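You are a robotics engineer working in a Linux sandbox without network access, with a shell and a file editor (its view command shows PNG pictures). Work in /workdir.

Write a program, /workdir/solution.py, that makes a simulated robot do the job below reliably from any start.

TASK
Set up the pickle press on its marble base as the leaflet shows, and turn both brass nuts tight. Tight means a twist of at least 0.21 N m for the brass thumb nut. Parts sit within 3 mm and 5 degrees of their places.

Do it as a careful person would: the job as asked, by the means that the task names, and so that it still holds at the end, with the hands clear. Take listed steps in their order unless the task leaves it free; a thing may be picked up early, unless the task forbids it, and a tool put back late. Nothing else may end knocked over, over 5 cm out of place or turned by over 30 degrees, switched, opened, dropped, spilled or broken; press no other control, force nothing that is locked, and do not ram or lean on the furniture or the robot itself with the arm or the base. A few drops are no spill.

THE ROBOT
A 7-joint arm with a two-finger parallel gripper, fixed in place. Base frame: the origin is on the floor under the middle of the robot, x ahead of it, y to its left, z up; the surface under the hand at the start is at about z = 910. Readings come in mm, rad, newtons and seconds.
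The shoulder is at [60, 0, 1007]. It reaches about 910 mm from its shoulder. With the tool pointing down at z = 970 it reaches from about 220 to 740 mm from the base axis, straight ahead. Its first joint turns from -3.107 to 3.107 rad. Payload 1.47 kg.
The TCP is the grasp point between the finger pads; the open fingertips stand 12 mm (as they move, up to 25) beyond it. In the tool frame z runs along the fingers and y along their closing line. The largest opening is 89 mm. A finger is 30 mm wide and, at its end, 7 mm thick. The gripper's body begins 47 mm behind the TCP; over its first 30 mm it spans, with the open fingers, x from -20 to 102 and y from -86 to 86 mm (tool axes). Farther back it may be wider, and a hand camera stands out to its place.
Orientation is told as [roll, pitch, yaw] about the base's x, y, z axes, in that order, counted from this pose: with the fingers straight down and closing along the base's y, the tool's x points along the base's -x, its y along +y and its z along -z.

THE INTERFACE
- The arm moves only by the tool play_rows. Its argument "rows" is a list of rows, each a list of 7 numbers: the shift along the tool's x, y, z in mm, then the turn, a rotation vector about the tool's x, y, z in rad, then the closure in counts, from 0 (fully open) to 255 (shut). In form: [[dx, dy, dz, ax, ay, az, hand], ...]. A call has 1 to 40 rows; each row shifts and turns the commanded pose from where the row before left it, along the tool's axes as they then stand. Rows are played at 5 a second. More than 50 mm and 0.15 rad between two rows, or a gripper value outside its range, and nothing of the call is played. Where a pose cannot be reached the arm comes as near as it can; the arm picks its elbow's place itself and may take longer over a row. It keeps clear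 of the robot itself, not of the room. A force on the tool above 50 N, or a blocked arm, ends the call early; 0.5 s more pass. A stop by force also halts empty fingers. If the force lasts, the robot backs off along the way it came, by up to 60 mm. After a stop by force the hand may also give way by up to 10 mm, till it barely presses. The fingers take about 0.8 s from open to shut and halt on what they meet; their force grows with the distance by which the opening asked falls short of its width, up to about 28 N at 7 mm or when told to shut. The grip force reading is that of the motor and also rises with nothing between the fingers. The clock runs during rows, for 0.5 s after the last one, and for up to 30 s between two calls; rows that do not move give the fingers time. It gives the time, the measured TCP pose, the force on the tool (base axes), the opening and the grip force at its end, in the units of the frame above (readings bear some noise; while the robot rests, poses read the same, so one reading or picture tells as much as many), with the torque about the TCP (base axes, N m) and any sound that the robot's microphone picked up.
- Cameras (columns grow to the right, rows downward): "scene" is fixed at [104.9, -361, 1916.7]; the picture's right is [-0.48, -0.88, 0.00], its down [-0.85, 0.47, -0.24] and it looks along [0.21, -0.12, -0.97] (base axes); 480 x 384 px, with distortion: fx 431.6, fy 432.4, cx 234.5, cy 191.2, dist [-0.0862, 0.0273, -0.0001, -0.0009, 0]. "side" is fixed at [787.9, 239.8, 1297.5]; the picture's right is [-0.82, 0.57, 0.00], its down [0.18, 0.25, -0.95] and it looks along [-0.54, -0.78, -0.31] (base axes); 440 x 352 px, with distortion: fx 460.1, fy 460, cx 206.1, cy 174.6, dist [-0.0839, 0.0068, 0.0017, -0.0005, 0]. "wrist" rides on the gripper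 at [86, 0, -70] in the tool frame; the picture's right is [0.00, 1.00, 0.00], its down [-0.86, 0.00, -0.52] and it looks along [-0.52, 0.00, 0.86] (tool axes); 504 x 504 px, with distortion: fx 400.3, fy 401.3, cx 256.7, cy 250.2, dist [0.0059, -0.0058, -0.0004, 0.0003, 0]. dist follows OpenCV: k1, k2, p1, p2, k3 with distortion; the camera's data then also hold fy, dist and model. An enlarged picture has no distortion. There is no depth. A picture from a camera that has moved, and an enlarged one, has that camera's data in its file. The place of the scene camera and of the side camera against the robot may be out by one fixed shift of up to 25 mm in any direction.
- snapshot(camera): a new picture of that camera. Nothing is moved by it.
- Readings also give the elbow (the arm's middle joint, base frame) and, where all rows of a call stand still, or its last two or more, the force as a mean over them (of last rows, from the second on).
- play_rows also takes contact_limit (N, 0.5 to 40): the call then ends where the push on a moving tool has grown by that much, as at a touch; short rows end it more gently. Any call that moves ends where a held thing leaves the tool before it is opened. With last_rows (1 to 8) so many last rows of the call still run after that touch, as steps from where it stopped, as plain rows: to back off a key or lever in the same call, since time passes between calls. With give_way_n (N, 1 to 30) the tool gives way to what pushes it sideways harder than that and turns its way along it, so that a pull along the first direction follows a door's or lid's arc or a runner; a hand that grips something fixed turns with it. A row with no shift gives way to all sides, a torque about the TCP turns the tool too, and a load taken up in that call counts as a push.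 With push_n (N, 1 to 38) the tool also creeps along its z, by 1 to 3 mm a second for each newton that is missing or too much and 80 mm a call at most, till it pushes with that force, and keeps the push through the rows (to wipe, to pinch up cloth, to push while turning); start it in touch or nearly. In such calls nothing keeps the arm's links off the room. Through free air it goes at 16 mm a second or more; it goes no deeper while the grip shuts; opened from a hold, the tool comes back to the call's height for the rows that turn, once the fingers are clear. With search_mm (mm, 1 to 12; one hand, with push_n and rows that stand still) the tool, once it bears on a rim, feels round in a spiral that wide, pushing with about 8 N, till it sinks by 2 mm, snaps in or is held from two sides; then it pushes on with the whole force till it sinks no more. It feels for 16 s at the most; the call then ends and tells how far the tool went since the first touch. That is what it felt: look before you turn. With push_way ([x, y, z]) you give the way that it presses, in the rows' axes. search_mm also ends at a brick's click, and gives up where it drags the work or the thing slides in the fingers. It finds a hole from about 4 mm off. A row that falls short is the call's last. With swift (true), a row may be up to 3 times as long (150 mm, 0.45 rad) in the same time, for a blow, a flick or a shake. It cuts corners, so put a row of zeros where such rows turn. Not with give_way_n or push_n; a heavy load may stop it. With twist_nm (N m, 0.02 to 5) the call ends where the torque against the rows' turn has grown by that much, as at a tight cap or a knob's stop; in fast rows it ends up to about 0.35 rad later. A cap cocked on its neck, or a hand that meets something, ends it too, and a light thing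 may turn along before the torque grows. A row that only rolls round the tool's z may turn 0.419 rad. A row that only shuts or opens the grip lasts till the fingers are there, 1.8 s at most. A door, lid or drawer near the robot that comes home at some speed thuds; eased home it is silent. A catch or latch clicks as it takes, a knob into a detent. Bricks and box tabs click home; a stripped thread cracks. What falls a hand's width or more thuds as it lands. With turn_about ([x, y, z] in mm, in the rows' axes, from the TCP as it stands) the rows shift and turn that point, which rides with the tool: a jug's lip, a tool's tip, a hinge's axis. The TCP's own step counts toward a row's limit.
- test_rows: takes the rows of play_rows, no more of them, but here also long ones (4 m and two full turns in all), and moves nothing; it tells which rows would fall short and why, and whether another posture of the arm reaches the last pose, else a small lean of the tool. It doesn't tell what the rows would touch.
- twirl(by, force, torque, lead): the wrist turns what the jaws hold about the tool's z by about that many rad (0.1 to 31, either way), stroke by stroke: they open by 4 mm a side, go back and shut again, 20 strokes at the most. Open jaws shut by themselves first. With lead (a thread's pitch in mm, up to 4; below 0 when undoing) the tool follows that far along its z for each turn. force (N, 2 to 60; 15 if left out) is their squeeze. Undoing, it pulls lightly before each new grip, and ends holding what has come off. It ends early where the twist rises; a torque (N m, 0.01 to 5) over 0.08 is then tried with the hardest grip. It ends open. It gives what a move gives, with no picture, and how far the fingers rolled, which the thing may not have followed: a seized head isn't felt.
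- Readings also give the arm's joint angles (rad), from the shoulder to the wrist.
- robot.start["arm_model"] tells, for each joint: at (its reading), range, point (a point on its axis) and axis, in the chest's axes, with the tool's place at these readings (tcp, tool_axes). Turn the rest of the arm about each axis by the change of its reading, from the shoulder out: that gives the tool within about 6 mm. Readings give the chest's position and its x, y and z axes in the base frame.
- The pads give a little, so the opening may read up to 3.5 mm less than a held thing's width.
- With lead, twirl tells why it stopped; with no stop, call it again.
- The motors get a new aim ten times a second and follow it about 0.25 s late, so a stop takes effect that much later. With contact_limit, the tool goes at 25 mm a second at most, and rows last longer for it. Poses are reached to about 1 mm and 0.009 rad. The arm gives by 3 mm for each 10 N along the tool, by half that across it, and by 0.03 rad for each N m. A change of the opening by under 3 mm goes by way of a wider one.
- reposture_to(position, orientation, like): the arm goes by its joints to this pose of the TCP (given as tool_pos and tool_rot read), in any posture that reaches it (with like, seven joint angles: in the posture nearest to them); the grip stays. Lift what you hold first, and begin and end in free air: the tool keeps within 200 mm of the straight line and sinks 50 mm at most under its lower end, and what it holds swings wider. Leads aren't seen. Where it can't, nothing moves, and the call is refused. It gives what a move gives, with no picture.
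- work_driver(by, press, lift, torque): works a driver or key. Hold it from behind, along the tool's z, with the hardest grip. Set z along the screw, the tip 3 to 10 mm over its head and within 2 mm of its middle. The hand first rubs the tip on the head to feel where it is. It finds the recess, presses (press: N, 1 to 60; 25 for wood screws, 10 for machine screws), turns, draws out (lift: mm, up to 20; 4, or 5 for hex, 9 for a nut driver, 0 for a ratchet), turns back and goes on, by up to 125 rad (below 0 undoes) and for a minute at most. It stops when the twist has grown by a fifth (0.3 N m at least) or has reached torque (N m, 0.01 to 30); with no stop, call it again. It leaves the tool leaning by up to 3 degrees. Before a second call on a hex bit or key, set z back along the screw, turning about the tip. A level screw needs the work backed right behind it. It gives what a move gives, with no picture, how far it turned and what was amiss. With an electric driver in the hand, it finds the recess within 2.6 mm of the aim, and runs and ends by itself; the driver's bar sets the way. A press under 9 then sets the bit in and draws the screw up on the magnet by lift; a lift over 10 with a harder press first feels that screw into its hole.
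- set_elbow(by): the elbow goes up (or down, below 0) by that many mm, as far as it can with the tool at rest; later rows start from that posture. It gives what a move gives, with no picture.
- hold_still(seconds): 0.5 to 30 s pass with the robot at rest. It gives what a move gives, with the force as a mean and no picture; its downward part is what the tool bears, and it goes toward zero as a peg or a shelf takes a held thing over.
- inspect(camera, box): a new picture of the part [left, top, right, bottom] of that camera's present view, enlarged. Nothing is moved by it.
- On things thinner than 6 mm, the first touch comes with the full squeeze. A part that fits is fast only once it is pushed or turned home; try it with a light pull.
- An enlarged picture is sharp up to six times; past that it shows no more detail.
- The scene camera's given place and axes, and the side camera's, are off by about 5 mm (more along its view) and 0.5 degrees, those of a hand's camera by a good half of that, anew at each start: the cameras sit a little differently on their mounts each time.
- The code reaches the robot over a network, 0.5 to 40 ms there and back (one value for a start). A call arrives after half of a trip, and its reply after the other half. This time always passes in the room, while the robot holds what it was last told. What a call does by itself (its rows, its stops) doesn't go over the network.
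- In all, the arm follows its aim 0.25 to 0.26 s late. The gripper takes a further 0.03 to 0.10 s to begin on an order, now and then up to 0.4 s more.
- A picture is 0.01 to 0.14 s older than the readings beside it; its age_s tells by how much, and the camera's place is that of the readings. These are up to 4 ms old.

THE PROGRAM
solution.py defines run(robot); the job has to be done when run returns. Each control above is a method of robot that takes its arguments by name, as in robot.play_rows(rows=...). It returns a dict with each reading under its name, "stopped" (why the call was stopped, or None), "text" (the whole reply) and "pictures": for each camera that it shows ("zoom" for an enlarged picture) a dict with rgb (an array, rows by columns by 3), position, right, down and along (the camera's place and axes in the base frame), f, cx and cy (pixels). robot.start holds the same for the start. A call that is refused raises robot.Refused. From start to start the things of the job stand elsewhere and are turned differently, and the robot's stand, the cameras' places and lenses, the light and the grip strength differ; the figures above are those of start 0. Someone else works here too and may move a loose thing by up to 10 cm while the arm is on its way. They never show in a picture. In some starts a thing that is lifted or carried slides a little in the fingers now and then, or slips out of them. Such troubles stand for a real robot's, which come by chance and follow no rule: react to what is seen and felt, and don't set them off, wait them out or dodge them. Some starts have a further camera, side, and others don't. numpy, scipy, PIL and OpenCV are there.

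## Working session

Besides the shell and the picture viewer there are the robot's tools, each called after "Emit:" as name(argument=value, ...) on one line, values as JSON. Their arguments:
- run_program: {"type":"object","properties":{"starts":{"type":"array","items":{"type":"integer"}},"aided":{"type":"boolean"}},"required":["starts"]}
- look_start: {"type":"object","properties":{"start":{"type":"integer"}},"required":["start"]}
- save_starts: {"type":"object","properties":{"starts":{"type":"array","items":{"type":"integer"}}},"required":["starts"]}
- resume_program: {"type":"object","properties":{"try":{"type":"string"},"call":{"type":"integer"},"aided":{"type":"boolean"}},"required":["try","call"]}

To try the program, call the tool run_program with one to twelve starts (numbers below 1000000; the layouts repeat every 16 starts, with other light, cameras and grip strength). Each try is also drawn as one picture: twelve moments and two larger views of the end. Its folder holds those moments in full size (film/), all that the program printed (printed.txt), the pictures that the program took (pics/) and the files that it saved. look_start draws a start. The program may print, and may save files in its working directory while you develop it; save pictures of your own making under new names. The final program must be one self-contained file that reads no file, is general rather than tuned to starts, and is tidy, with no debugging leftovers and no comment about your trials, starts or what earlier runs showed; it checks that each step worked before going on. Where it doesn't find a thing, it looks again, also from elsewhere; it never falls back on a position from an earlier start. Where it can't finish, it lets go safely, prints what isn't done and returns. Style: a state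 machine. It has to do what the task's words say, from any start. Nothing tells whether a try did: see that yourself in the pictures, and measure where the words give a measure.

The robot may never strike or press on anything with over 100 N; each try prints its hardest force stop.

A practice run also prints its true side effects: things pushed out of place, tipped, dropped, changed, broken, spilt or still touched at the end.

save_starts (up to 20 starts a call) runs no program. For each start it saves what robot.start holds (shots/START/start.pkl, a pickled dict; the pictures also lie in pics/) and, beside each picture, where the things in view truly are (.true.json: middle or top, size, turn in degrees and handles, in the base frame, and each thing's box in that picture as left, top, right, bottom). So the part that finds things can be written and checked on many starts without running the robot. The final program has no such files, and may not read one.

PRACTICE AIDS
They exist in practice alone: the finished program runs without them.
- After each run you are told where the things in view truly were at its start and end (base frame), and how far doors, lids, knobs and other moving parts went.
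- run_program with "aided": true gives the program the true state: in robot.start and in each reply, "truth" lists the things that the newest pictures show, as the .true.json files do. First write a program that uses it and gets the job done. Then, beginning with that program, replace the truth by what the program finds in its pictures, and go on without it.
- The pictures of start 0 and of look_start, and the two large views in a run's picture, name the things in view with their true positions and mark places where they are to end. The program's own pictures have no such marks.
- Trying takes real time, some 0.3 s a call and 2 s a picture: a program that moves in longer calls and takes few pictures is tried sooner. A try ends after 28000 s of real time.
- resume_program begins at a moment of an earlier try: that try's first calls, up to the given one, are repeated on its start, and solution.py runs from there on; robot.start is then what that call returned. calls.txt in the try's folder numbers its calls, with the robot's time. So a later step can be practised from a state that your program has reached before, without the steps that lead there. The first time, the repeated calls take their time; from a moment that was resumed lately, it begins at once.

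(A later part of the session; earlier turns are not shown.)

```bash
cd /workdir && cat src/c_motion.py src/d_grasp.py
```

```text
# ---------------------------------------------------------------- poses, reach and free space

CAMERA = np.array([86., 0., -70.])
CAMERA_AXES = np.array([[0., 1., 0.], [-0.856, 0., -0.517], [-0.517, 0., 0.856]]).T
EASY_REACH, FULL_REACH = 641., 647.


def bearing(p):
    return np.arctan2(p[..., 1], p[..., 0] - SHOULDER[0])


def to_frames(poses):
    poses = np.asarray(poses, float)
    T = np.zeros(poses.shape[:-1] + (4, 4))
    T[..., :3, :3] = Rotation.from_euler('xyz', poses[..., 3:]).as_matrix() @ TOOL_DOWN
    T[..., :3, 3], T[..., 3, 3] = poses[..., :3], 1
    return T


def to_pose(T, near_yaw=None):
    """The pose of a hand frame, with the yaw inside the wrist's range or nearest to near_yaw."""
    pose = np.r_[T[:3, 3], Rotation.from_matrix(T[:3, :3] @ TOOL_DOWN).as_euler('xyz')]
    near_yaw = bearing(pose) + np.pi if near_yaw is None else near_yaw
    pose[5] = near_yaw + (pose[5] - near_yaw + np.pi) % (2 * np.pi) - np.pi
    return pose


def raised(pose, by):
    return pose + [0, 0, by, 0, 0, 0]


def stretch(poses):
    """The distance from the shoulder to the arm's wrist centre."""
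    T = to_frames(poses)
    z = T[..., :3, 2]
    wrist = T[..., :3, 3] - 246.8 * z - SHOULDER
    return np.linalg.norm(wrist - 76 * unit(wrist - z * (wrist * z).sum(-1, keepdims=True)), axis=-1)


def reachable(poses, reach=EASY_REACH):
    poses = np.asarray(poses)
    return ((stretch(poses) < reach) & (np.abs(poses[..., 5] - bearing(poses) - np.pi) < rad(168))
            & (np.hypot(poses[..., 0], poses[..., 1]) > 260))


def line(start, end, step):
    """Poses from start to end; a turn counts as the way that a point 100 mm out goes."""
    length = np.linalg.norm((end - start) * [1, 1, 1, 100, 100, 100])
    return np.linspace(start, end, int(np.ceil(length / step)) + 1)


@lru_cache(maxsize=None)
def hand_points(opening):
    solids = hand_solids(opening)
    return np.vstack([s.surface(16) for s in solids[:6]] + [s.surface(6) for s in solids[6:]])


CELL, CELLS = 2., 680


def map_cells(middle):
    """The centres of the cells into which the counter around middle is divided."""
    xs = CELL * (np.arange(CELLS) - CELLS // 2)
    return grid(middle[0] + xs, middle[1] + xs, [COUNTER]).reshape(CELLS, CELLS, 3)


class Room:
    """The height of everything on the counter, from known parts and walls, and where the counter is bare."""

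    def __init__(self, middle, planes, bare, parts):
        cells = map_cells(middle)
        self.corner, height = cells[0, 0, :2], cells[..., 2].copy()
        for normal, offset in planes:
            height = np.maximum(height, np.minimum((offset - cells[..., :2] @ normal[:2]) / max(normal[2], 1e-3), 2000))
        for part in parts:
            points = apply(part.T, part.kind.surface(2))
            np.maximum.at(height, self.cells(points), points[:, 2])
        self.maps, self.bare = {0: np.float32(height)}, bare & (height == COUNTER)

    def covered(self, points):
        """The share of these points that are lower than a board's top where the counter is not known to be bare."""
        low = points[points[:, 2] < COUNTER + 14]
        return 1 - self.bare[self.cells(low)].mean() if len(low) else 0.

    def cells(self, points):
        at = np.clip(((points[..., :2] - self.corner) / CELL + 0.5).astype(int), 0, CELLS - 1)
        return at[..., 0], at[..., 1]

    def gaps(self, poses, body, margin):
        """How far a body (points in the tool frame) is above all that lies within margin of it, at each pose."""
        if margin not in self.maps:
            size = 2 * round(margin / CELL) + 1
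            self.maps[margin] = cv2.dilate(self.maps[0], cv2.getStructuringElement(cv2.MORPH_ELLIPSE, (size, size)))
        T = to_frames(np.atleast_2d(poses))
        points = body @ T[:, :3, :3].transpose(0, 2, 1) + T[:, None, :3, 3]
        return (points[..., 2] - self.maps[margin][self.cells(points)]).min(1)

    def clearance(self, poses, body):
        """The widest of some margins with which the body is free at all of these poses; 0 if it is not free."""
        widest = 0
        for margin in (2, 6, 12):
            if self.gaps(poses, body, margin).min() < 0.5:
                break
            widest = margin
        return widest

    def lowest(self, poses, body, floor, margin=12, above=20):
        """The lowest height of the TCP at which the body may travel through each pose."""
        poses = np.atleast_2d(poses)
        hanging = (to_frames(poses)[:, 2, :3] @ body.T).min(1)
        return np.maximum(poses[:, 2] + above - self.gaps(poses, body, margin), floor - hanging)

    def route(self, start, goal, body, floor):
        """The shortest free way by at most one waypoint, as legs of poses."""
        ring = [r * np.array([np.cos(a), np.sin(a)]) for r in np.arange(300, 661, 60)
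                for a in (bearing(start) + bearing(goal)) / 2 + rad(np.arange(-40, 41, 8))]
        vias = [(start + goal) / 2] + [np.r_[SHOULDER[:2] + p, start[2], start[3:] + share * (goal - start)[3:]]
                                       for p in ring for share in (0, 0.5, 1)]
        scale = np.array([1, 1, 0, 100, 100, 100])
        lengths = [np.linalg.norm((v - start) * scale) + np.linalg.norm((goal - v) * scale) for v in vias]
        best, best_cost = None, np.inf
        for i in np.argsort(lengths, kind='stable'):
            if lengths[i] + 1 >= best_cost:
                break
            first = line(start, vias[i], 10)
            poses = np.vstack([first, line(vias[i], goal, 10)[1:]])
            way = np.r_[0, np.cumsum(np.linalg.norm(np.diff(poses, axis=0) * scale, axis=1))]
            need = self.lowest(poses, body, floor)
            ends = np.minimum(way, way[-1] - way) < 22
            need[ends] = self.lowest(poses[ends], body, floor, margin=2)
            need[[0, -1]] = np.maximum(need[[0, -1]], [start[2], goal[2]])
            need = np.minimum(np.maximum.accumulate(need), np.maximum.accumulate(need[::-1])[::-1])
            poses[:, 2] = (need - np.abs(way[:, None] - way)).max(1)
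            cost = lengths[i] + 3 * (poses[:, 2].max() - max(start[2], goal[2]))
            if cost < best_cost and (reachable(poses) | ends & (stretch(poses) < FULL_REACH + 1)).all():
                best, best_cost = [poses[:1], poses[:len(first)], poses[len(first) - 1:], goal[None]], cost
        if best is None:
            raise Trouble('no free way leads there')
        return best


# ---------------------------------------------------------------- the robot

class Lost(Trouble):
    """The held part has left the fingers."""


class Arm:
    """The robot's controls, in terms of poses."""

    def __init__(self, robot):
        self.robot, self.reading = robot, robot.start
        self.aim = self.pose
        self.closure, self.holding = 0, False
        self.mount = invert(self.T) @ told_frame(robot.start['pictures']['wrist'])    # the camera in the tool frame
        self.counter = None                                                           # the counter's colour in it

    @property
    def pose(self):
        pose = np.r_[self.reading['tool_pos'], self.reading['tool_rot']]
        joints = self.reading['joint angles']
        return to_pose(to_frames(pose), np.pi + joints[0] + joints[2] - joints[6])

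    @property
    def T(self):
        return to_frames(self.pose)

    @property
    def opening(self):
        return float(np.clip(self.reading['width'], 0, FULL_OPENING))

    def call(self, control, **arguments):
        try:
            self.reading = getattr(self.robot, control)(**arguments)
        except self.robot.Refused as refusal:
            raise Trouble(f'the robot refused a move ({refusal})') from None
        stopped = self.reading['stopped'] or ''
        if self.holding and (self.opening < 1.5 or 'left the tool' in stopped):
            self.aim, self.holding = self.pose, False
            raise Lost('it slipped out of the fingers')
        return stopped

    def play(self, poses, **options):
        """Goes through the poses, a row each. Tells why the call was stopped, if it was."""
        for first in range(0, len(poses), 40):
            chunk = np.vstack([self.aim, poses[first:first + 40]])
            T = to_frames(chunk)
            rows = [[*map(float, s[:3, 3]), *map(float, Rotation.from_matrix(s[:3, :3]).as_rotvec()), self.closure]
                    for s in invert(T[:-1]) @ T[1:]]
            stopped = self.call('play_rows', rows=rows, **options)
            self.aim = chunk[-1]
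            if stopped or 'push_n' in options:
                self.aim = self.pose
                if "on the row's line" in stopped:
                    passed = np.linspace(chunk[:-1], chunk[1:], 12).reshape(-1, 6)
                    self.aim = passed[np.linalg.norm((passed - self.pose) * [1, 1, 1, 100, 100, 100], axis=1).argmin()]
                return stopped
            if np.linalg.norm((self.pose - self.aim) * [1, 1, 1, 200, 200, 200]) > 16:
                self.aim = self.pose
                raise Trouble('the arm fell short of a pose')
        return ''

    def follow(self, legs, step=35):
        """Goes along legs of poses through free air, pausing at the corners."""
        poses, last = [], self.aim
        for leg in legs:
            leg = np.vstack([last, leg])
            moves = np.diff(leg, axis=0)
            rows = np.maximum(np.linalg.norm(moves[:, :3], axis=1) / step, np.abs(moves[:, 3:]).sum(1) / 0.145)
            rows, last = np.r_[0, np.cumsum(rows + 1e-9)], leg[-1]
            if rows[-1] > 0.01:
                at = span(0, rows[-1], 1)[1:]
                poses += [*np.stack([np.interp(at, rows, column) for column in leg.T], 1), last]
        if poses and self.play(np.array(poses)):
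            raise Trouble('the hand met something on its way')

    def move(self, goal, step=15):
        self.follow([goal[None]], step)

    def settle(self, pose=None):
        """Brings the hand exactly to a pose nearby, and makes that the origin of later rows."""
        pose = self.aim if pose is None else pose
        turn = [float((a + np.pi) % (2 * np.pi) - np.pi) for a in pose[3:]]
        stopped = self.call('reposture_to', position=[float(c) for c in pose[:3]], orientation=turn,
                            like=[float(q) for q in self.reading['joint angles']])
        self.aim = self.pose if stopped else pose
        if stopped:
            raise Trouble('the hand met something on its way')

    def feel(self, goal, limit=3., step=4.):
        """Moves slowly towards goal. Tells whether a touch has stopped it."""
        return bool(self.play(np.vstack([line(self.aim, goal, step)[1:-1], goal]), contact_limit=limit))

    def set_opening(self, opening):
        self.closure, self.holding = round(255 * (1 - opening / FULL_OPENING)), False
        self.play(np.array([self.aim] * 2))

    def picture(self, points=None):
        """A picture from the hand's camera; with points, an enlarged one around them."""
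        if points is not None:
            whole = View(self.robot.start['pictures']['wrist'], self.T @ self.mount)
            uv, size = whole.project(points), min(whole.rgb.shape[:2])
            low, high = np.clip(uv.min(0), 0, size), np.clip(uv.max(0), 0, size)
            side = max((high - low).max(), size / 5)
            if side < 0.85 * size:
                corner = np.clip((low + high - side) / 2, 0, size - side)
                box = [int(c) for c in (*corner, *(corner + side))]
                return self.robot.inspect(camera='wrist', box=box)['pictures']['zoom']
        return self.robot.snapshot(camera='wrist')['pictures']['wrist']

    def shot(self, points=None):
        """A picture, and the hand (solids, frame) as it was then."""
        return self.picture(points), (hand_solids(self.opening), self.T)

    def view(self, shot):
        picture, hand = shot
        return View(picture, hand[1] @ self.mount, self.counter, hand)

    def look(self, points=None):
        return self.view(self.shot(points))


def viewpoint(target, yaw, lean, distance):
    """The pose from which the hand's camera looks at a target, at the nearest yaw that the wrist allows."""
    pose = np.r_[target, 0, -lean, yaw]
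    for _ in range(4):
        pose[5] = np.clip(pose[5], bearing(pose) + rad(16), bearing(pose) + rad(344))
        pose[:3] += target - apply(to_frames(pose), CAMERA + distance * CAMERA_AXES[:, 2])
    return pose


# ---------------------------------------------------------------- grasps

@dataclass(frozen=True)
class Grip:
    """How a kind of part is held. Heights are in the part's frame."""
    width: float                 # what the opening reads with the part between the pads
    opening: float               # the opening with which the fingers go around it
    middle: float                # height of the place that is pinched
    bottom: float                # the fingertips stay above this height
    leans: tuple                 # turns about the closing line, in degrees; they add reach
    rim: float = 0.              # radius of the rim, if that is what is pinched
    shift: float = 0.            # how far off its middle it is held, towards the camera


LEANS = (0, 8, -8, 15, -15, 22, -22)
GRIPS = {DISH: Grip(6, 15, 18, 11.5, LEANS[:5], rim=62.2),
         BASKET: Grip(5.6, 16, 58, 46.5, LEANS[:5], rim=44.2),
         PLATE: Grip(20, 38, 25, 12.5, LEANS),
         BLOCK: Grip(41.2, 58, 20, 8, LEANS),
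         BAR: Grip(32, 48, 9, 1.5, (0, 8, 15, 22), shift=12),
         NUT: Grip(29.6, 44, 10.5, 1.5, LEANS)}
PAD = 14.                        # half the width of a pad


@dataclass(eq=False)
class Part:
    kind: Kind
    seat: tuple = (0, 0, 0)      # its place, in the base's frame
    entry: float = 0.            # how far above that place it begins to be guided
    T: np.ndarray = None         # where it was last seen
    done: bool = False
    troubles: float = 0.
    hint: np.ndarray = None      # where to look first while its frame is unknown
    blocked: list = field(default_factory=list)    # where the fingertips were bound when they met something

    @property
    def middle(self):
        return apply(self.T, UP * self.kind.height / 2)


@dataclass
class Grasp:
    hand: np.ndarray             # the hand's frame in the part's frame
    in_hand: np.ndarray          # the part's frame in the tool frame, once the fingers have shut
    hover: np.ndarray            # the pose from which the hand goes in
    widest: float                # the most that the opening should then read


def about(point, turn):
    return frame(point, turn) @ frame(-np.asarray(point))


def holds(kind):
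    """The hand's frames in the part's frame, but for turns about the part's axis, each with its cost."""
    grip = GRIPS[kind]
    for side in (1, -1) if grip.rim else (1,):
        for lean in rad(grip.leans):
            hand = to_frames([0, 0, 0, 0, -lean, 0])
            depth = (grip.middle - grip.bottom - PAD * abs(np.sin(lean))) / np.cos(lean)
            hand[:3, 3] = [-grip.shift, side * grip.rim, grip.middle] + hand[:3, 2] * (depth - tip_length(grip.width))
            yield hand, 350 * abs(lean)


def rolls(kind):
    """Turns about its length with which the bar can be taken close to a wall."""
    return [0.] if kind.round else rad([0, 6, -6, 10, -10, 14, -14])


def spins(kind):
    return [frame(turn=UP * a) for a in rad(np.arange(0, 360, 15 if kind.round else 180))]


def held_points(kind, in_hand):
    return np.vstack([hand_points(GRIPS[kind].width), apply(in_hand, kind.surface(7))])


def fingertips(pose, opening):
    return apply(to_frames(pose), [[0, side * (opening / 2 + 4), tip_length(opening)] for side in (1, -1)])


def backed(pose, by):
    """The pose drawn back along the fingers."""
    return pose - np.r_[to_frames(pose)[:3, 2] * by, 0, 0, 0]


def tightness(room, poses, opening):
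    """The cost of having the hand at these poses, which grows as things come nearer."""
    return {0: np.inf, 2: 200, 6: 60, 12: 0}[room.clearance(poses, hand_points(opening))]


def placings(room, kind, hold, goal, entry):
    """The poses in which the hand can set a part down at a goal, each with its cost."""
    found = []
    for spin in spins(kind):
        pose = to_pose(goal @ spin @ hold)
        way = [pose, raised(pose, entry + 4)]
        if reachable(way, FULL_REACH).all():
            cost = tightness(room, way, GRIPS[kind].width + 10) + 4 * max(0, stretch(raised(pose, entry + 25)) - 630)
            if cost < np.inf:
                found.append((pose, cost))
    return found
```

```bash
cd /workdir && cat src/a_geom.py src/b_vision.py | head -c 29000
```

```text
"""Sets up the pickle press on its marble base and turns both brass nuts tight.

Units are mm, rad and N. A "frame" is a 4 x 4 transform; a part's frame has its origin in the middle
of its foot and z along its axis. A "pose" of the hand is [x, y, z, roll, pitch, yaw] as the robot
reads it, with the yaw unwrapped so that it tells the wrist joint's turn.
"""
from dataclasses import dataclass, field
from functools import lru_cache
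from itertools import product

import cv2
import numpy as np
from scipy import ndimage
from scipy.optimize import least_squares
from scipy.spatial.transform import Rotation

rad = np.radians
UP = np.array([0., 0., 1.])
COUNTER = 910.
SHOULDER = np.array([60., 0., 1007.])
TOOL_DOWN = np.diag([-1., 1., -1.])
FULL_OPENING = 88.9


class Trouble(Exception):
    """A step did not go as planned."""


# ---------------------------------------------------------------- geometry

def unit(v):
    return v / np.maximum(np.linalg.norm(v, axis=-1, keepdims=True), 1e-9)


def frame(origin=(0, 0, 0), turn=(0, 0, 0)):
    T = np.eye(4)
    T[:3, :3] = Rotation.from_rotvec(turn).as_matrix()
    T[:3, 3] = origin
    return T


def apply(T, points):
    return np.asarray(points) @ T[:3, :3].T + T[:3, 3]


def invert(T):
    return np.linalg.inv(T)


def tilt(T):
    return np.arccos(np.clip(T[2, 2], -1, 1))


def heading(T):
    return np.arctan2(T[1, 0], T[0, 0])


def span(low, high, step):
    return np.linspace(low, high, int(np.ceil((high - low) / step)) + 1)


def grid(*axes):
    return np.stack(np.meshgrid(*axes, indexing='ij'), -1).reshape(-1, len(axes))


def circle(radius, z, step, x=0.):
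    a = span(0, 2 * np.pi, min(step / max(radius, 1e-3), 0.8))[:-1]
    return np.c_[x + radius * np.cos(a), radius * np.sin(a), np.full_like(a, z)]


class Tube:
    """An upright cylinder, hollow if it has an inner radius; its radii are less by taper at its foot."""

    def __init__(self, outer, low, high, inner=0., x=0., taper=0.):
        self.outer, self.low, self.high, self.inner, self.x = outer, low, high, inner, x
        self.slope = taper / (high - low)

    def distance(self, p):
        r = np.hypot(p[..., 0] - self.x, p[..., 1]) + self.slope * (self.high - p[..., 2])
        d = np.maximum(r - self.outer, np.maximum(self.low - p[..., 2], p[..., 2] - self.high))
        return np.maximum(d, self.inner - r) if self.inner else d

    def surface(self, step):
        rings = [(r, z) for r in span(self.inner, self.outer, step) for z in (self.low, self.high)]
        rings += [(r, z) for r in (self.inner, self.outer) if r for z in span(self.low, self.high, step)[1:-1]]
        return np.vstack([circle(max(r - self.slope * (self.high - z), 0), z, step, self.x) for r, z in rings])


class Box:
    def __init__(self, xs, ys, zs):
        self.low, self.high = np.sort(np.array([xs, ys, zs], float)).T

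    def distance(self, p):
        d = np.maximum(self.low - p, p - self.high)
        return np.maximum(d[..., 0], np.maximum(d[..., 1], d[..., 2]))

    def surface(self, step):
        p = grid(*[span(a, b, step) for a, b in zip(self.low, self.high)])
        return p[self.distance(p) > -1e-6]

    def edges(self):
        corners = grid(*zip(self.low, self.high))
        return [(a, b) for a in corners for b in corners if (a < b).sum() == 1 and (a <= b).all()]


def tip_length(opening):
    """How far the fingertips stand beyond the TCP."""
    return np.sqrt(55 ** 2 - (35.465 - (FULL_OPENING - opening) / 2) ** 2) - 30.04


def hand_solids(opening):
    """The fingers, the gripper's body, the camera and the wrist, in the tool frame."""
    y, tip = opening / 2, tip_length(opening)
    solids = [Box((-20, 20), (-54, 54), (-80, -47)), Box((-40, 40), (-54, 54), (-165, -80)),
              Box((-62, -40), (-25, 25), (-137, -93)), Box((40, 72), (-12, 12), (-135, -70)),
              Box((72, 104), (-16, 16), (-100, -53)), Tube(52, -290, -165)]
    for s in (-1, 1):
        solids += [Box((-15, 15), (s * y, s * (y + 7)), (tip - 40, tip)),
                   Box((-8, 8), (s * (y + 7), s * (y + 13.5)), (tip - 40, tip - 9)),
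                   Box((-16, 16), (s * y, s * (y + 27)), (tip - 55, tip - 36)),
                   Box((-20, 20), (s * y, s * min(y + 50, 86)), (-75, tip - 55))]
    return solids


# ---------------------------------------------------------------- the parts

@dataclass(eq=False)
class Kind:
    """Shape and look of a part."""
    name: str
    solids: list                 # the first one bears the part's colour
    colour: tuple                # mean and spread of log(R/G), log(B/G) and brightness, against the counter
    circles: list = ()           # visible round edges: radius, z, x
    bead: tuple = ()             # a rolled rim: its radius, its z and half its thickness
    limbs: list = ()             # round sides seen in outline: radius and z at both ends, x
    step: float = 2.             # distance between points along its edges

    @property
    def round(self):
        return isinstance(self.solids[0], Tube)

    @property
    def height(self):
        return self.surface(6)[:, 2].max()

    @property
    def radius(self):
        return np.linalg.norm(self.surface(6)[:, :2], axis=1).max()

    @lru_cache(maxsize=None)
    def surface(self, step):
        points = np.vstack([s.surface(step) for s in self.solids])
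        return points[np.min([s.distance(points) for s in self.solids], 0) > -0.01]

    def edges(self, eye):
        """Points on the part's edges and the edges' directions, for a camera at eye (part frame)."""
        points, along = [], []
        for r, z, x in self.circles:
            points.append(circle(r, z, min(self.step, r / 5), x))
            along.append(np.cross(UP, points[-1] - [x, 0, z]) / r)
        for side in (1, -1) if self.bead else ():
            core = circle(*self.bead[:2], self.step)
            along.append(unit(np.cross(UP, core)))
            points.append(core + side * self.bead[2] * unit(np.cross(along[-1], core - eye)))
        lines = [] if self.round else self.solids[0].edges()
        for r0, z0, r1, z1, x in self.limbs:
            grazing = (r0 + (r1 - r0) * (eye[2] - z0) / (z1 - z0)) / max(np.hypot(eye[0] - x, eye[1]), 1e-3)
            if grazing < 0.95:
                for a in np.arctan2(eye[1], eye[0] - x) + np.array([-1, 1]) * np.arccos(grazing):
                    lines.append([np.array([x + r * np.cos(a), r * np.sin(a), z]) for r, z in ((r0, z0), (r1, z1))])
        for a, b in lines:
            length = np.linalg.norm(b - a)
            points.append(a + np.outer(span(1, length - 1, self.step), b - a) / length)
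            along.append(np.tile((b - a) / length, (len(points[-1]), 1)))
        return np.vstack(points), np.vstack(along)


POST_X = 86.
WOOD = ((0.15, -0.235, 0.1), (0.045, 0.06, 0.3))
BASE = Kind('marble base',
            [Box((-109.8, 109.8), (-72.4, 72.4), (2, 23.5)), Tube(55, 23.5, 28, 49.5)]
            + [Tube(r, 23.5, top, x=x) for r, top in ((7.5, 125), (4, 150)) for x in (-POST_X, POST_X)],
            ((-0.13, 0.165, 0.45), (0.035, 0.04, 0.4)),
            circles=[(49.4, 27.8, 0), (55.2, 28, 0)] + [(r, z, x) for r, z in ((7.4, 124.8), (3.1, 150))
                                                        for x in (-POST_X, POST_X)],
            limbs=[(*limb, x) for limb in ((7.45, 26, 7.45, 124), (3.95, 126, 3.95, 148)) for x in (-POST_X, POST_X)],
            step=4)
DISH = Kind('drip dish', [Tube(62.5, 4.7, 9.2, 49), Tube(48, 0, 4.7), Tube(65, 4.7, 24, 62, taper=2.7)],
            ((-0.37, 0.42, 0.), (0.11, 0.09, 0.55)),
            circles=[(59.8, 11.6, 0), (48.9, 9.7, 0), (47, 5.2, 0), (62.1, 5.2, 0)], bead=(63.1, 23.6, 1.5), step=3)
BASKET = Kind('cucumber basket', [Tube(43, 40, 44), Tube(45.1, 0, 66, 43.4), Tube(44, 0, 40)],
              ((-0.24, -0.2, 0.5), (0.045, 0.09, 0.4)),
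              circles=[(45.7, 1.5, 0), (44.3, 43.6, 0)], bead=(44.95, 65.9, 1.4),
              limbs=[(45.7, 2, 45.7, 62, 0)], step=2.5)
PLATE = Kind('pressing plate', [Tube(42, 0, 11), Tube(10, 11, 37)], WOOD,
             circles=[(41.9, 10.7, 0), (42, 1.7, 0), (8, 37, 0)], limbs=[(10, 13, 10, 33, 0)])
BLOCK = Kind('pressing block', [Tube(21, 28, 40), Tube(21, 0, 28, 11)],
             ((-0.46, -0.15, -0.2), (0.09, 0.07, 0.45)),
             circles=[(20.7, 39.3, 0), (20.8, 0.3, 0), (11, 0, 0)], limbs=[(21, 2, 21, 38, 0)], step=1.5)
BAR = Kind('cross bar', [Box((-107.8, 107.8), (-15.9, 15.9), (0.2, 17.9))], WOOD,
           circles=[(4.95, z, x) for z in (0.2, 17.9) for x in (-POST_X, POST_X)], step=3)
NUT = Kind('thumb nut', [Tube(15, 6, 16, 4.2), Tube(8, 0, 6, 4.2)],
           ((0.19, -0.84, 0.), (0.1, 0.19, 0.6)),
           circles=[(14.65, 16, 0), (4.5, 16, 0), (14.75, 6.1, 0), (8, 0, 0), (4.5, 0, 0)], step=1.2)

# ---------------------------------------------------------------- pictures

def sample(image, uv):
    uv = np.asarray(uv, np.float32).reshape(-1, uv.shape[-2], 2)
    return cv2.remap(image, uv, None, cv2.INTER_LINEAR, borderMode=cv2.BORDER_CONSTANT)


def log_colour(rgb):
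    c = np.log(cv2.GaussianBlur(rgb.astype(np.float32), (0, 0), 0.9) + 6)
    return np.dstack([c[..., 0] - c[..., 1], c[..., 2] - c[..., 1], c[..., 1]])


def counter_colour(pictures):
    """A camera's colour of the speckled counter, against which all other colours are told."""
    speckled = []
    for picture in pictures:
        c = log_colour(picture['rgb'])
        detail = np.abs(c[..., 2] - cv2.GaussianBlur(c[..., 2], (0, 0), 3))
        busy = cv2.medianBlur(np.uint8(np.clip(detail * 600, 0, 255)), 21)
        speckled.append(c[(busy >= np.percentile(busy, 70)) & (c[..., 0] > 0.1) & (c[..., 2] > 3.3)])
    return np.median(np.vstack(speckled), 0)


def told_frame(picture):
    """The frame of a camera as its picture's data give it."""
    camera = np.eye(4)
    camera[:3] = np.stack([picture[k] for k in ('right', 'down', 'along', 'position')], 1)
    return camera


class View:
    """A picture with its camera's geometry, the counter's colour in it, and the hand (solids, frame) that it shows."""

    def __init__(self, picture, camera, counter=None, hand=None):
        self.rgb, self.counter, self.hand = picture['rgb'], counter, hand
        self.axes, self.eye = camera[:3, :3], camera[:3, 3]
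        self.K = np.array([[picture['f'], 0, picture['cx']], [0, picture.get('fy', picture['f']), picture['cy']],
                           [0, 0, 1]], float)
        self.dist = np.array(picture.get('dist', np.zeros(5)), float)
        self.cache = {}

    def project(self, points):
        c = (points - self.eye) @ self.axes
        depth = np.maximum(c[..., 2], 1.)
        x, y = np.clip(c[..., 0] / depth, -1.2, 1.2), np.clip(c[..., 1] / depth, -1.2, 1.2)
        if self.dist.any():
            k1, k2, p1, p2, k3 = self.dist
            r = x * x + y * y
            gain = 1 + r * (k1 + r * (k2 + r * k3))
            x, y = x * gain + 2 * p1 * x * y + p2 * (r + 2 * x * x), y * gain + p1 * (r + 2 * y * y) + 2 * p2 * x * y
        return np.stack([x * self.K[0, 0] + self.K[0, 2], y * self.K[1, 1] + self.K[1, 2]], -1)

    def rays(self, uv):
        flat = cv2.undistortPoints(np.float64(uv).reshape(-1, 1, 2), self.K, self.dist).reshape(-1, 2)
        return unit(np.c_[flat, np.ones(len(flat))] @ self.axes.T)

    def on_counter(self, uv):
        rays = self.rays(uv)
        return self.eye + rays * ((COUNTER - self.eye[2]) / rays[:, 2:])

    def pixel(self, point):
        """The size of a pixel at this point."""
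        return max((point - self.eye) @ self.axes[:, 2], 30) / self.K[0, 0]

    def frames(self, points, border=3):
        uv = self.project(points)
        return ((uv > border) & (uv < np.array(self.rgb.shape[1::-1]) - 1 - border)).all(-1)

    def sees(self, points, own, others):
        """Which points lie in the picture and are hidden neither by their own part nor by others."""
        seen = self.frames(points)

        def hide(solids, T, starts, ways, steps, margin):
            local = apply(invert(T), starts[seen, None] + ways[seen, None] * steps[:, None])
            seen[seen] = ~np.any([(s.distance(local) < margin).any(1) for s in solids], 0)

        ways, steps = unit(self.eye - points), np.r_[1.5:30:1.5, 30:200:4]
        steps = steps[steps < np.linalg.norm(self.eye - points, axis=1).mean()]
        hide(*own, points, ways, steps, -0.4)
        for solids, T in others:
            hide(solids, T, points, ways, steps[1:], 0.8)
        if self.hand:
            far = min(np.linalg.norm(self.eye - points, axis=1).min(), 150)
            hide(*self.hand, np.broadcast_to(self.eye, points.shape), -ways, np.arange(55, far, 3.), 1.)
            hide(*self.hand, points, ways, steps[1:20], 0.8)
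        return seen

    def likeness(self, kind, tolerance):
        """How well each pixel's colour fits the part, from 0 to 1."""
        if (kind, tolerance) not in self.cache:
            mean, spread = np.float32(kind.colour)
            misfit = (((log_colour(self.rgb) - self.counter - mean) / spread / tolerance) ** 2).sum(-1)
            self.cache[kind, tolerance] = np.float32(1 / (1 + misfit ** 3))
        return self.cache[kind, tolerance]

    def edge_field(self, blur):
        """Each pixel's edge direction as a doubled angle, scaled by the squared contrast, and that contrast."""
        blur = 0.7 * 1.3 ** max(0, round(np.log(blur / 0.7) / np.log(1.3)))
        if blur not in self.cache:
            r, g, b = cv2.split(cv2.GaussianBlur(self.rgb.astype(np.float32), (0, 0), blur))
            level = cv2.GaussianBlur(r + g + b, (0, 0), 4 * blur + 4) / 3 + 15
            image = np.dstack([(r + g + b) / 3, 1.5 * (r - g), 1.5 * (b - g)])
            gy, gx = np.gradient(image, axis=(0, 1)) * (np.float32(2.5 * np.hypot(blur, 1)) / level[..., None])
            self.cache[blur] = np.dstack([(gx * gx - gy * gy).sum(-1), (2 * gx * gy).sum(-1), (gx * gx + gy * gy).sum(-1)])
        return self.cache[blur]


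class Outline:
    """The edges and the coloured skin that a part shows in one view, in the part's frame."""

    def __init__(self, kind, T, view, others, thin=1):
        self.kind, self.view = kind, view
        points, along = (a[::thin] for a in kind.edges(apply(invert(T), view.eye)))
        skin = kind.solids[0].surface(kind.step * 3)
        skin = skin[::max(1, len(skin) * thin // 400)]
        seen = view.sees(apply(T, np.vstack([points, skin])), (kind.solids, T), others)
        self.points, self.along = points[seen[:len(points)]], along[seen[:len(points)]]
        self.skin = skin[seen[len(points):]]
        self.pixel = view.pixel(apply(T, UP * kind.height / 2))

    def placed(self, T):
        """The edge points, the directions across the edges, and those directions in the picture as doubled angles."""
        points = apply(T, self.points)
        across = unit(np.cross(points - self.view.eye, self.along @ T[:3, :3].T))
        t = unit(self.view.project(points + self.along @ T[:3, :3].T * 0.2) - self.view.project(points))
        return points, across, np.c_[t[:, 1] ** 2 - t[:, 0] ** 2, -2 * t[:, 0] * t[:, 1]]

    def colour(self, T, shifts):
        if not len(self.skin):
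            return np.zeros(len(shifts))
        return sample(self.view.likeness(self.kind, 3.2), self.view.project(apply(T, self.skin) + shifts[:, None])).mean(1)

    def rough_scores(self, T, shifts, blur):
        """How well the part fits the picture at each of these shifts."""
        points, _, angle = self.placed(T)
        f = sample(self.view.edge_field(blur / self.pixel), self.view.project(points + shifts[:, None]))
        return ((f[..., :2] * angle).sum(-1) / (f[..., 2] + 0.01)).mean(1) + 0.5 * self.colour(T, shifts)

    def nearest_edges(self, T, window):
        """For each edge point: how far across lies the picture's edge, and how clear it is (0 to 1)."""
        points, across, angle = self.placed(T)
        window = max(window, 1.5 * self.pixel)
        offsets = np.linspace(-1.5 * window, 1.5 * window, 31)
        f = sample(self.view.edge_field(max(window / 6, 0.1) / self.pixel),
                   self.view.project(points[:, None] + across[:, None] * offsets[:, None]))
        strength = np.sqrt(np.maximum((f[..., :2] * angle[:, None]).sum(-1), 0))
        left, middle, right = strength[:, :-2], strength[:, 1:-1], strength[:, 2:]
        worth = (middle >= np.maximum(left, right)) * middle / (middle + 0.1) * np.exp(-0.5 * (offsets[1:-1] / window) ** 2)
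        at = np.arange(len(points)), worth.argmax(1)
        shift = 0.5 * (left[at] - right[at]) / np.minimum(left[at] - 2 * middle[at] + right[at], -1e-6)
        found = offsets[1:-1][at[1]] + np.clip(shift, -1, 1) * (offsets[1] - offsets[0])
        return points, across, found, (worth[at] > 0) * middle[at] ** 2 / (middle[at] ** 2 + 0.05 ** 2)


FLAT = [8, 8, 0.1, 0.0005, 0.0005, 0.05]     # the slack of a thing that can only slide on the counter
STILL = [0.4, 0.4, 0.1, 0.0005, 0.0005, 0.003]


@dataclass
class Fit:
    T: np.ndarray
    edges: float = 0.            # share of the part's visible edges that the pictures show
    colour: float = 0.           # share of its visible skin that has its colour

    @property
    def score(self):
        return self.edges + 0.5 * min(self.colour, 0.8)

    @property
    def good(self):
        return self.edges > (0.6 if self.colour > 0.15 else 0.76)

    @property
    def sure(self):
        return self.good and self.edges > 0.73


def best_of(*fits):
    return max(fits, key=lambda fit: (fit.good, fit.score))


def outlines(kind, T, views, others, thin=1):
    return [o for o in (Outline(kind, T, v, others, thin) for v in views) if len(o.points) * thin >= 24]


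def refine(kind, T, views, others, slack, axes=np.eye(3), windows=(3, 2, 1.2, 0.7, 0.5)):
    """Pulls a part's frame onto the pictures' edges. slack: how far it may shift and turn along these axes."""
    moved, shown = np.zeros(6), []
    for i, window in enumerate(windows):
        if i in (0, 2):
            shown = outlines(kind, T, views, others)
        if not shown:
            return Fit(T)
        middle = apply(T, UP * kind.height / 2)
        points, across, found, clear = map(np.concatenate, zip(*[o.nearest_edges(T, window) for o in shown]))
        noise = np.concatenate([np.full(len(o.points), np.hypot(0.15, 0.6 * o.pixel)) for o in shown])
        J = np.c_[across @ axes, np.cross(points - middle, across) @ axes]
        prior, step = 1 / np.square(slack), np.zeros(6)
        for _ in range(5):
            weight = 0.1 * clear / noise ** 2 / (1 + ((found - J @ step) / np.maximum(noise, window / 4)) ** 2)
            step = np.linalg.solve((J.T * weight) @ J + np.diag(prior), (J.T * weight) @ found - prior * moved)
        moved += step
        T = frame(middle + axes @ step[:3], axes @ step[3:]) @ frame(-middle) @ T
    hits = clear / (1 + ((found - J @ step) / (2.5 * noise)) ** 4)
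    colour = np.average([o.colour(T, np.zeros((1, 3)))[0] for o in shown], weights=[len(o.points) for o in shown])
    return Fit(T, hits.sum() / (len(hits) + 8), colour)


def search(kind, seeds, shifts, views, others, slack, axes=np.eye(3), keep=5):
    """Tries each seed frame at each shift, and refines the most promising ones."""
    tried = []
    for T in seeds:
        shown = outlines(kind, T, views, others, thin=2)
        if shown:
            scores = np.average([o.rough_scores(T, shifts, 0.45 * kind.step) for o in shown], 0,
                                [len(o.points) for o in shown])
            for _ in range(min(keep, 4 if len(seeds) == 1 else 2)):
                peak = scores.argmax()
                tried.append((scores[peak], frame(shifts[peak]) @ T))
                scores[np.linalg.norm(shifts - shifts[peak], axis=1) < 1.6 * kind.step] = -1
    tried.sort(key=lambda t: -t[0])
    fits = [refine(kind, T, views, others, slack, axes) for score, T in tried[:keep] if score > 0.6 * tried[0][0]]
    return max(fits, key=lambda f: f.score, default=Fit(seeds[0]))


def follow(kind, guesses, shifts, view, others, tight, slack, axes=np.eye(3)):
    """Fits a part near the first of these frames. It keeps within the tight slack unless the picture speaks against that."""
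    def refined(T):
        return refine(kind, T, [view], others, slack, axes)

    still = refine(kind, guesses[0], [view], others, tight, axes)
    if still.edges > 0.87:
        return still
    best = best_of(search(kind, guesses[:1], shifts, [view], others, slack, axes), *map(refined, guesses))
    nearer = 2.5 * unit(view.eye - best.T[:3, 3])    # depth is the hardest to tell
    for step in () if kind is BASE else (nearer, -nearer):
        while (other := refined(frame(step) @ best.T)).score > best.score + 0.01:
            best = other
    return best if best.score > still.score + 0.04 else still


def stances(kind, spot, yaw, support, fallen):
    """Frames in which a part may rest on a surface at this spot: as it should, or as it may have fallen."""
    if not fallen:
        turns = [(yaw + d, 0, 0) for d in ([0] if kind.round else rad([-3, -1, 1, 3]))]
    elif kind.round:
        leans = (12, 25, 90) if kind.height > 0.5 * kind.radius else (12, 25)
        turns = [(0, np.pi, 0)] + [(a, rad(b), 0) for a in rad(np.arange(0, 360, 30)) for b in leans]
    else:
        turns = [(yaw + rad(a), rad(b), rad(c)) for a in (-4, 0, 4) for b in (-12, -6, 0, 6, 12) for c in (0, 90)]
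    frames = []
    for turn in turns:
        T = frame(turn=Rotation.from_euler('ZYX', turn).as_rotvec())
        middle, lowest = apply(T, UP * kind.height / 2), apply(T, kind.surface(6))[:, 2].min() * fallen
        frames.append(frame([spot[0] - middle[0], spot[1] - middle[1], support - lowest]) @ T)
    return frames


def candidates(kind, views, middle, count):
    """Spots around middle where the pictures show a patch of the part's colour and size: (spot, yaw, support)."""
    cell, body = 3., kind.solids[0]
    xs = np.arange(-560, 561, cell)
    cells = grid(middle[0] + xs, middle[1] + xs, [0.]).reshape(len(xs), len(xs), 3)
    near = np.arange(-int(kind.radius / cell) - 5, int(kind.radius / cell) + 6) * cell
    top = body.surface(6)[:, 2].max()
    yaws = [0.] if kind.round else rad(np.arange(0, 180, 6))
    supports = COUNTER + np.array([0] if kind is BASE else [0, 12, 22])
    best = np.full(cells.shape[:2], -1.)
    which = np.zeros(cells.shape[:2] + (2,))
    for support in supports:
        points = cells + UP * (support + top - 3)
        shown = [v.frames(points) for v in views]
        likeness = sum(sample(v.likeness(kind, 2.2), v.project(points)) for v in views) / (np.sum(shown, 0) + 0.3)
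        for yaw in yaws:
            local = apply(frame(turn=UP * -yaw), grid(near, near, [0.])).reshape(len(near), len(near), 3)
            d = np.hypot(*local.T[:2]) - body.outer if kind.round else body.distance(local + UP * top / 2)
            inside, around = d < -1, (d > 4) & (d < 14)
            response = cv2.filter2D(np.float32(likeness), -1, inside / inside.sum() - 0.8 * around / around.sum())
            which[response > best] = yaw, support
            best = np.maximum(best, response)
    peaks = np.argwhere((best == ndimage.maximum_filter(best, 11)) & (best > 0.06))
    peaks = sorted(map(tuple, peaks), key=lambda at: -best[at])[:count]
    return [(cells[at][:2], *which[at]) for at in peaks]


def clearest(views, point, count):
    """The views that show a point largest."""
    showing = [v for v in views if v.sees(point[None], ([], np.eye(4)), [])[0] and v.frames(point, 25)]
    return sorted(showing, key=lambda v: np.linalg.norm(v.eye - point))[:count]


def find(kind, views, middle, others, taken=(), may_have_fallen=False):
    """The best fit of a part anywhere in these views, away from the spots that are taken."""
    spots = [c for c in candidates(kind, views, middle, 5) if all(np.linalg.norm(c[0] - t[:2]) > 20 for t in taken)]
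    reach = (51, 9) if kind is BAR else (21, 21) if kind.radius > 44 else (9, 9)
    shifts = grid(*[span(-r, r, 0.75 * kind.step) for r in reach], [0.])
    best = Fit(np.eye(4))
    for fallen in (False, True)[:1 + may_have_fallen]:
        for spot, yaw, support in spots[:3 if fallen else 5]:
            near = clearest(views, np.r_[spot, support + kind.height / 2], 4)
            slack = FLAT if kind is BASE else [10, 10, 8] + ([0.3] * 3 if fallen else [0.01, 0.01, 0.1])
            sight = np.mean([unit(v.eye - np.r_[spot, support]) for v in near] + [UP * 1e-3], 0)
            levels = [0.] if kind is BASE else span(COUNTER, COUNTER + 24, 4) - support
            tried = apply(frame(turn=UP * yaw), shifts) + np.outer(levels, sight / sight[2])[:, None]
            fit = search(kind, stances(kind, spot, yaw, support, fallen), tried.reshape(-1, 3), near, others, slack)
            if fit.good and fit.score > best.score + 0.03 * fallen:
                best = fit
            if best.sure and not may_have_fallen:
                return best
    return best


# ---------------------------------------------------------------- the camera's mount and the room

def match_pictures(pictures):
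    """Pairs of pixels that show the same speck in two pictures: (first, second, its pixels, the other's)."""
    sift = cv2.SIFT_create(contrastThreshold=0.008)
    found = [sift.detectAndCompute(cv2.cvtColor(p['rgb'], cv2.COLOR_RGB2GRAY), None) for p in pictures]
    pixels = [np.array([k.pt for k in keys]) - 0.25 for keys, _ in found]
    matches = []
    for i in range(len(pictures)):
        for j in range(i):
            pairs = np.array([(a.queryIdx, a.trainIdx) for a, b in cv2.BFMatcher().knnMatch(found[i][1], found[j][1], 2)
                              if a.distance < 0.8 * b.distance])
            if len(pairs) >= 10:
                matches.append((i, j, pixels[i][pairs[:, 0]], pixels[j][pairs[:, 1]]))
    return matches


def calibrate(shots, matches, mount):
    """The camera's true frame in the tool frame: with it the counter's specks lie still from picture to picture."""
    def apart(change, pairs):
        views = [View(picture, T @ mount @ frame(change[:3], change[3:])) for picture, (_, T) in shots]
        return [(views[i].on_counter(a) - views[j].on_counter(b))[:, :2] for i, j, a, b in pairs]

    change = np.zeros(6)
    for limit in (14, 4, 1.5):
        kept = []
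        for (i, j, a, b), gap in zip(matches, apart(change, matches)):
            flat = np.linalg.norm(gap, axis=1) < limit
            if flat.sum() >= 25:
                kept.append((i, j, *(c[flat][::1 + flat.sum() // 200] for c in (a, b))))
        if len(kept) < 4:
            raise Trouble('the counter shows too little to check the hand camera against')
        change = least_squares(lambda c: np.concatenate(apart(c, kept)).ravel(), change, loss='soft_l1',
                               f_scale=limit / 4, x_scale=[1, 1, 1, .003, .003, .003]).x
    return mount @ frame(change[:3], change[3:])


def bare_counter(views, cells):
    """Which of these cells at the counter's height show the same specks from two sides, so that nothing covers them."""
    def local(image):
        return cv2.GaussianBlur(image, (0, 0), 2.5)

    patterns = []
    for view in views:
        plan = sample(cv2.GaussianBlur(log_colour(view.rgb)[..., 2], (0, 0), 0.7), view.project(cells))
        detail = (plan - local(plan)) * ndimage.binary_erosion(view.frames(cells), iterations=5)
        patterns.append(detail / np.sqrt(local(detail ** 2) + 0.0002))
    agreement = np.max([local(a * patterns[j]) for i, a in enumerate(patterns) for j in range(i)
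                        if np.linalg.norm(views[i].eye - views[j].eye) > 90], 0)
    bare = ndimage.binary_opening(cv2.GaussianBlur(agreement, (0, 0), 3) > 0.6, iterations=8)
    return ndimage.binary_erosion(ndimage.binary_fill_holes(bare) & ndimage.binary_closing(bare, iterations=6), iterations=3)


def triangulate(views, matches):
    cloud = []
    for i, j, first, second in matches:
        a, b, apart = views[i].rays(first), views[j].rays(second), views[j].eye - views[i].eye
        c = np.minimum((a * b).sum(1), 0.9999)
        s, t = (a @ apart - c * (b @ apart)) / (1 - c * c), (c * (a @ apart) - b @ apart) / (1 - c * c)
        p, q = views[i].eye + a * s[:, None], views[j].eye + b * t[:, None]
        sure = (np.linalg.norm(p - q, axis=1) < 2) & (c < np.cos(rad(8))) & (s > 100) & (t > 100)
        cloud.append((p + q)[sure] / 2)
    return np.vstack(cloud)


def steep_planes(cloud, clear):
    """Walls and the standing leaflet, as (normal, offset); the points in clear lie in front of them all."""
    cloud = cloud[cloud[:, 2] > COUNTER + 25]
    cloud = cloud[np.unique(np.round(cloud / 6), axis=0, return_index=True)[1]]
    planes, dice = [], np.random.default_rng(0)
    while len(cloud) >= 12 and len(planes) < 5:
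        a, b, c = cloud[dice.integers(len(cloud), size=(3, 4000))]
        normals = unit(np.cross(b - a, c - a))
        normals *= np.sign(((SHOULDER - a) * no
```

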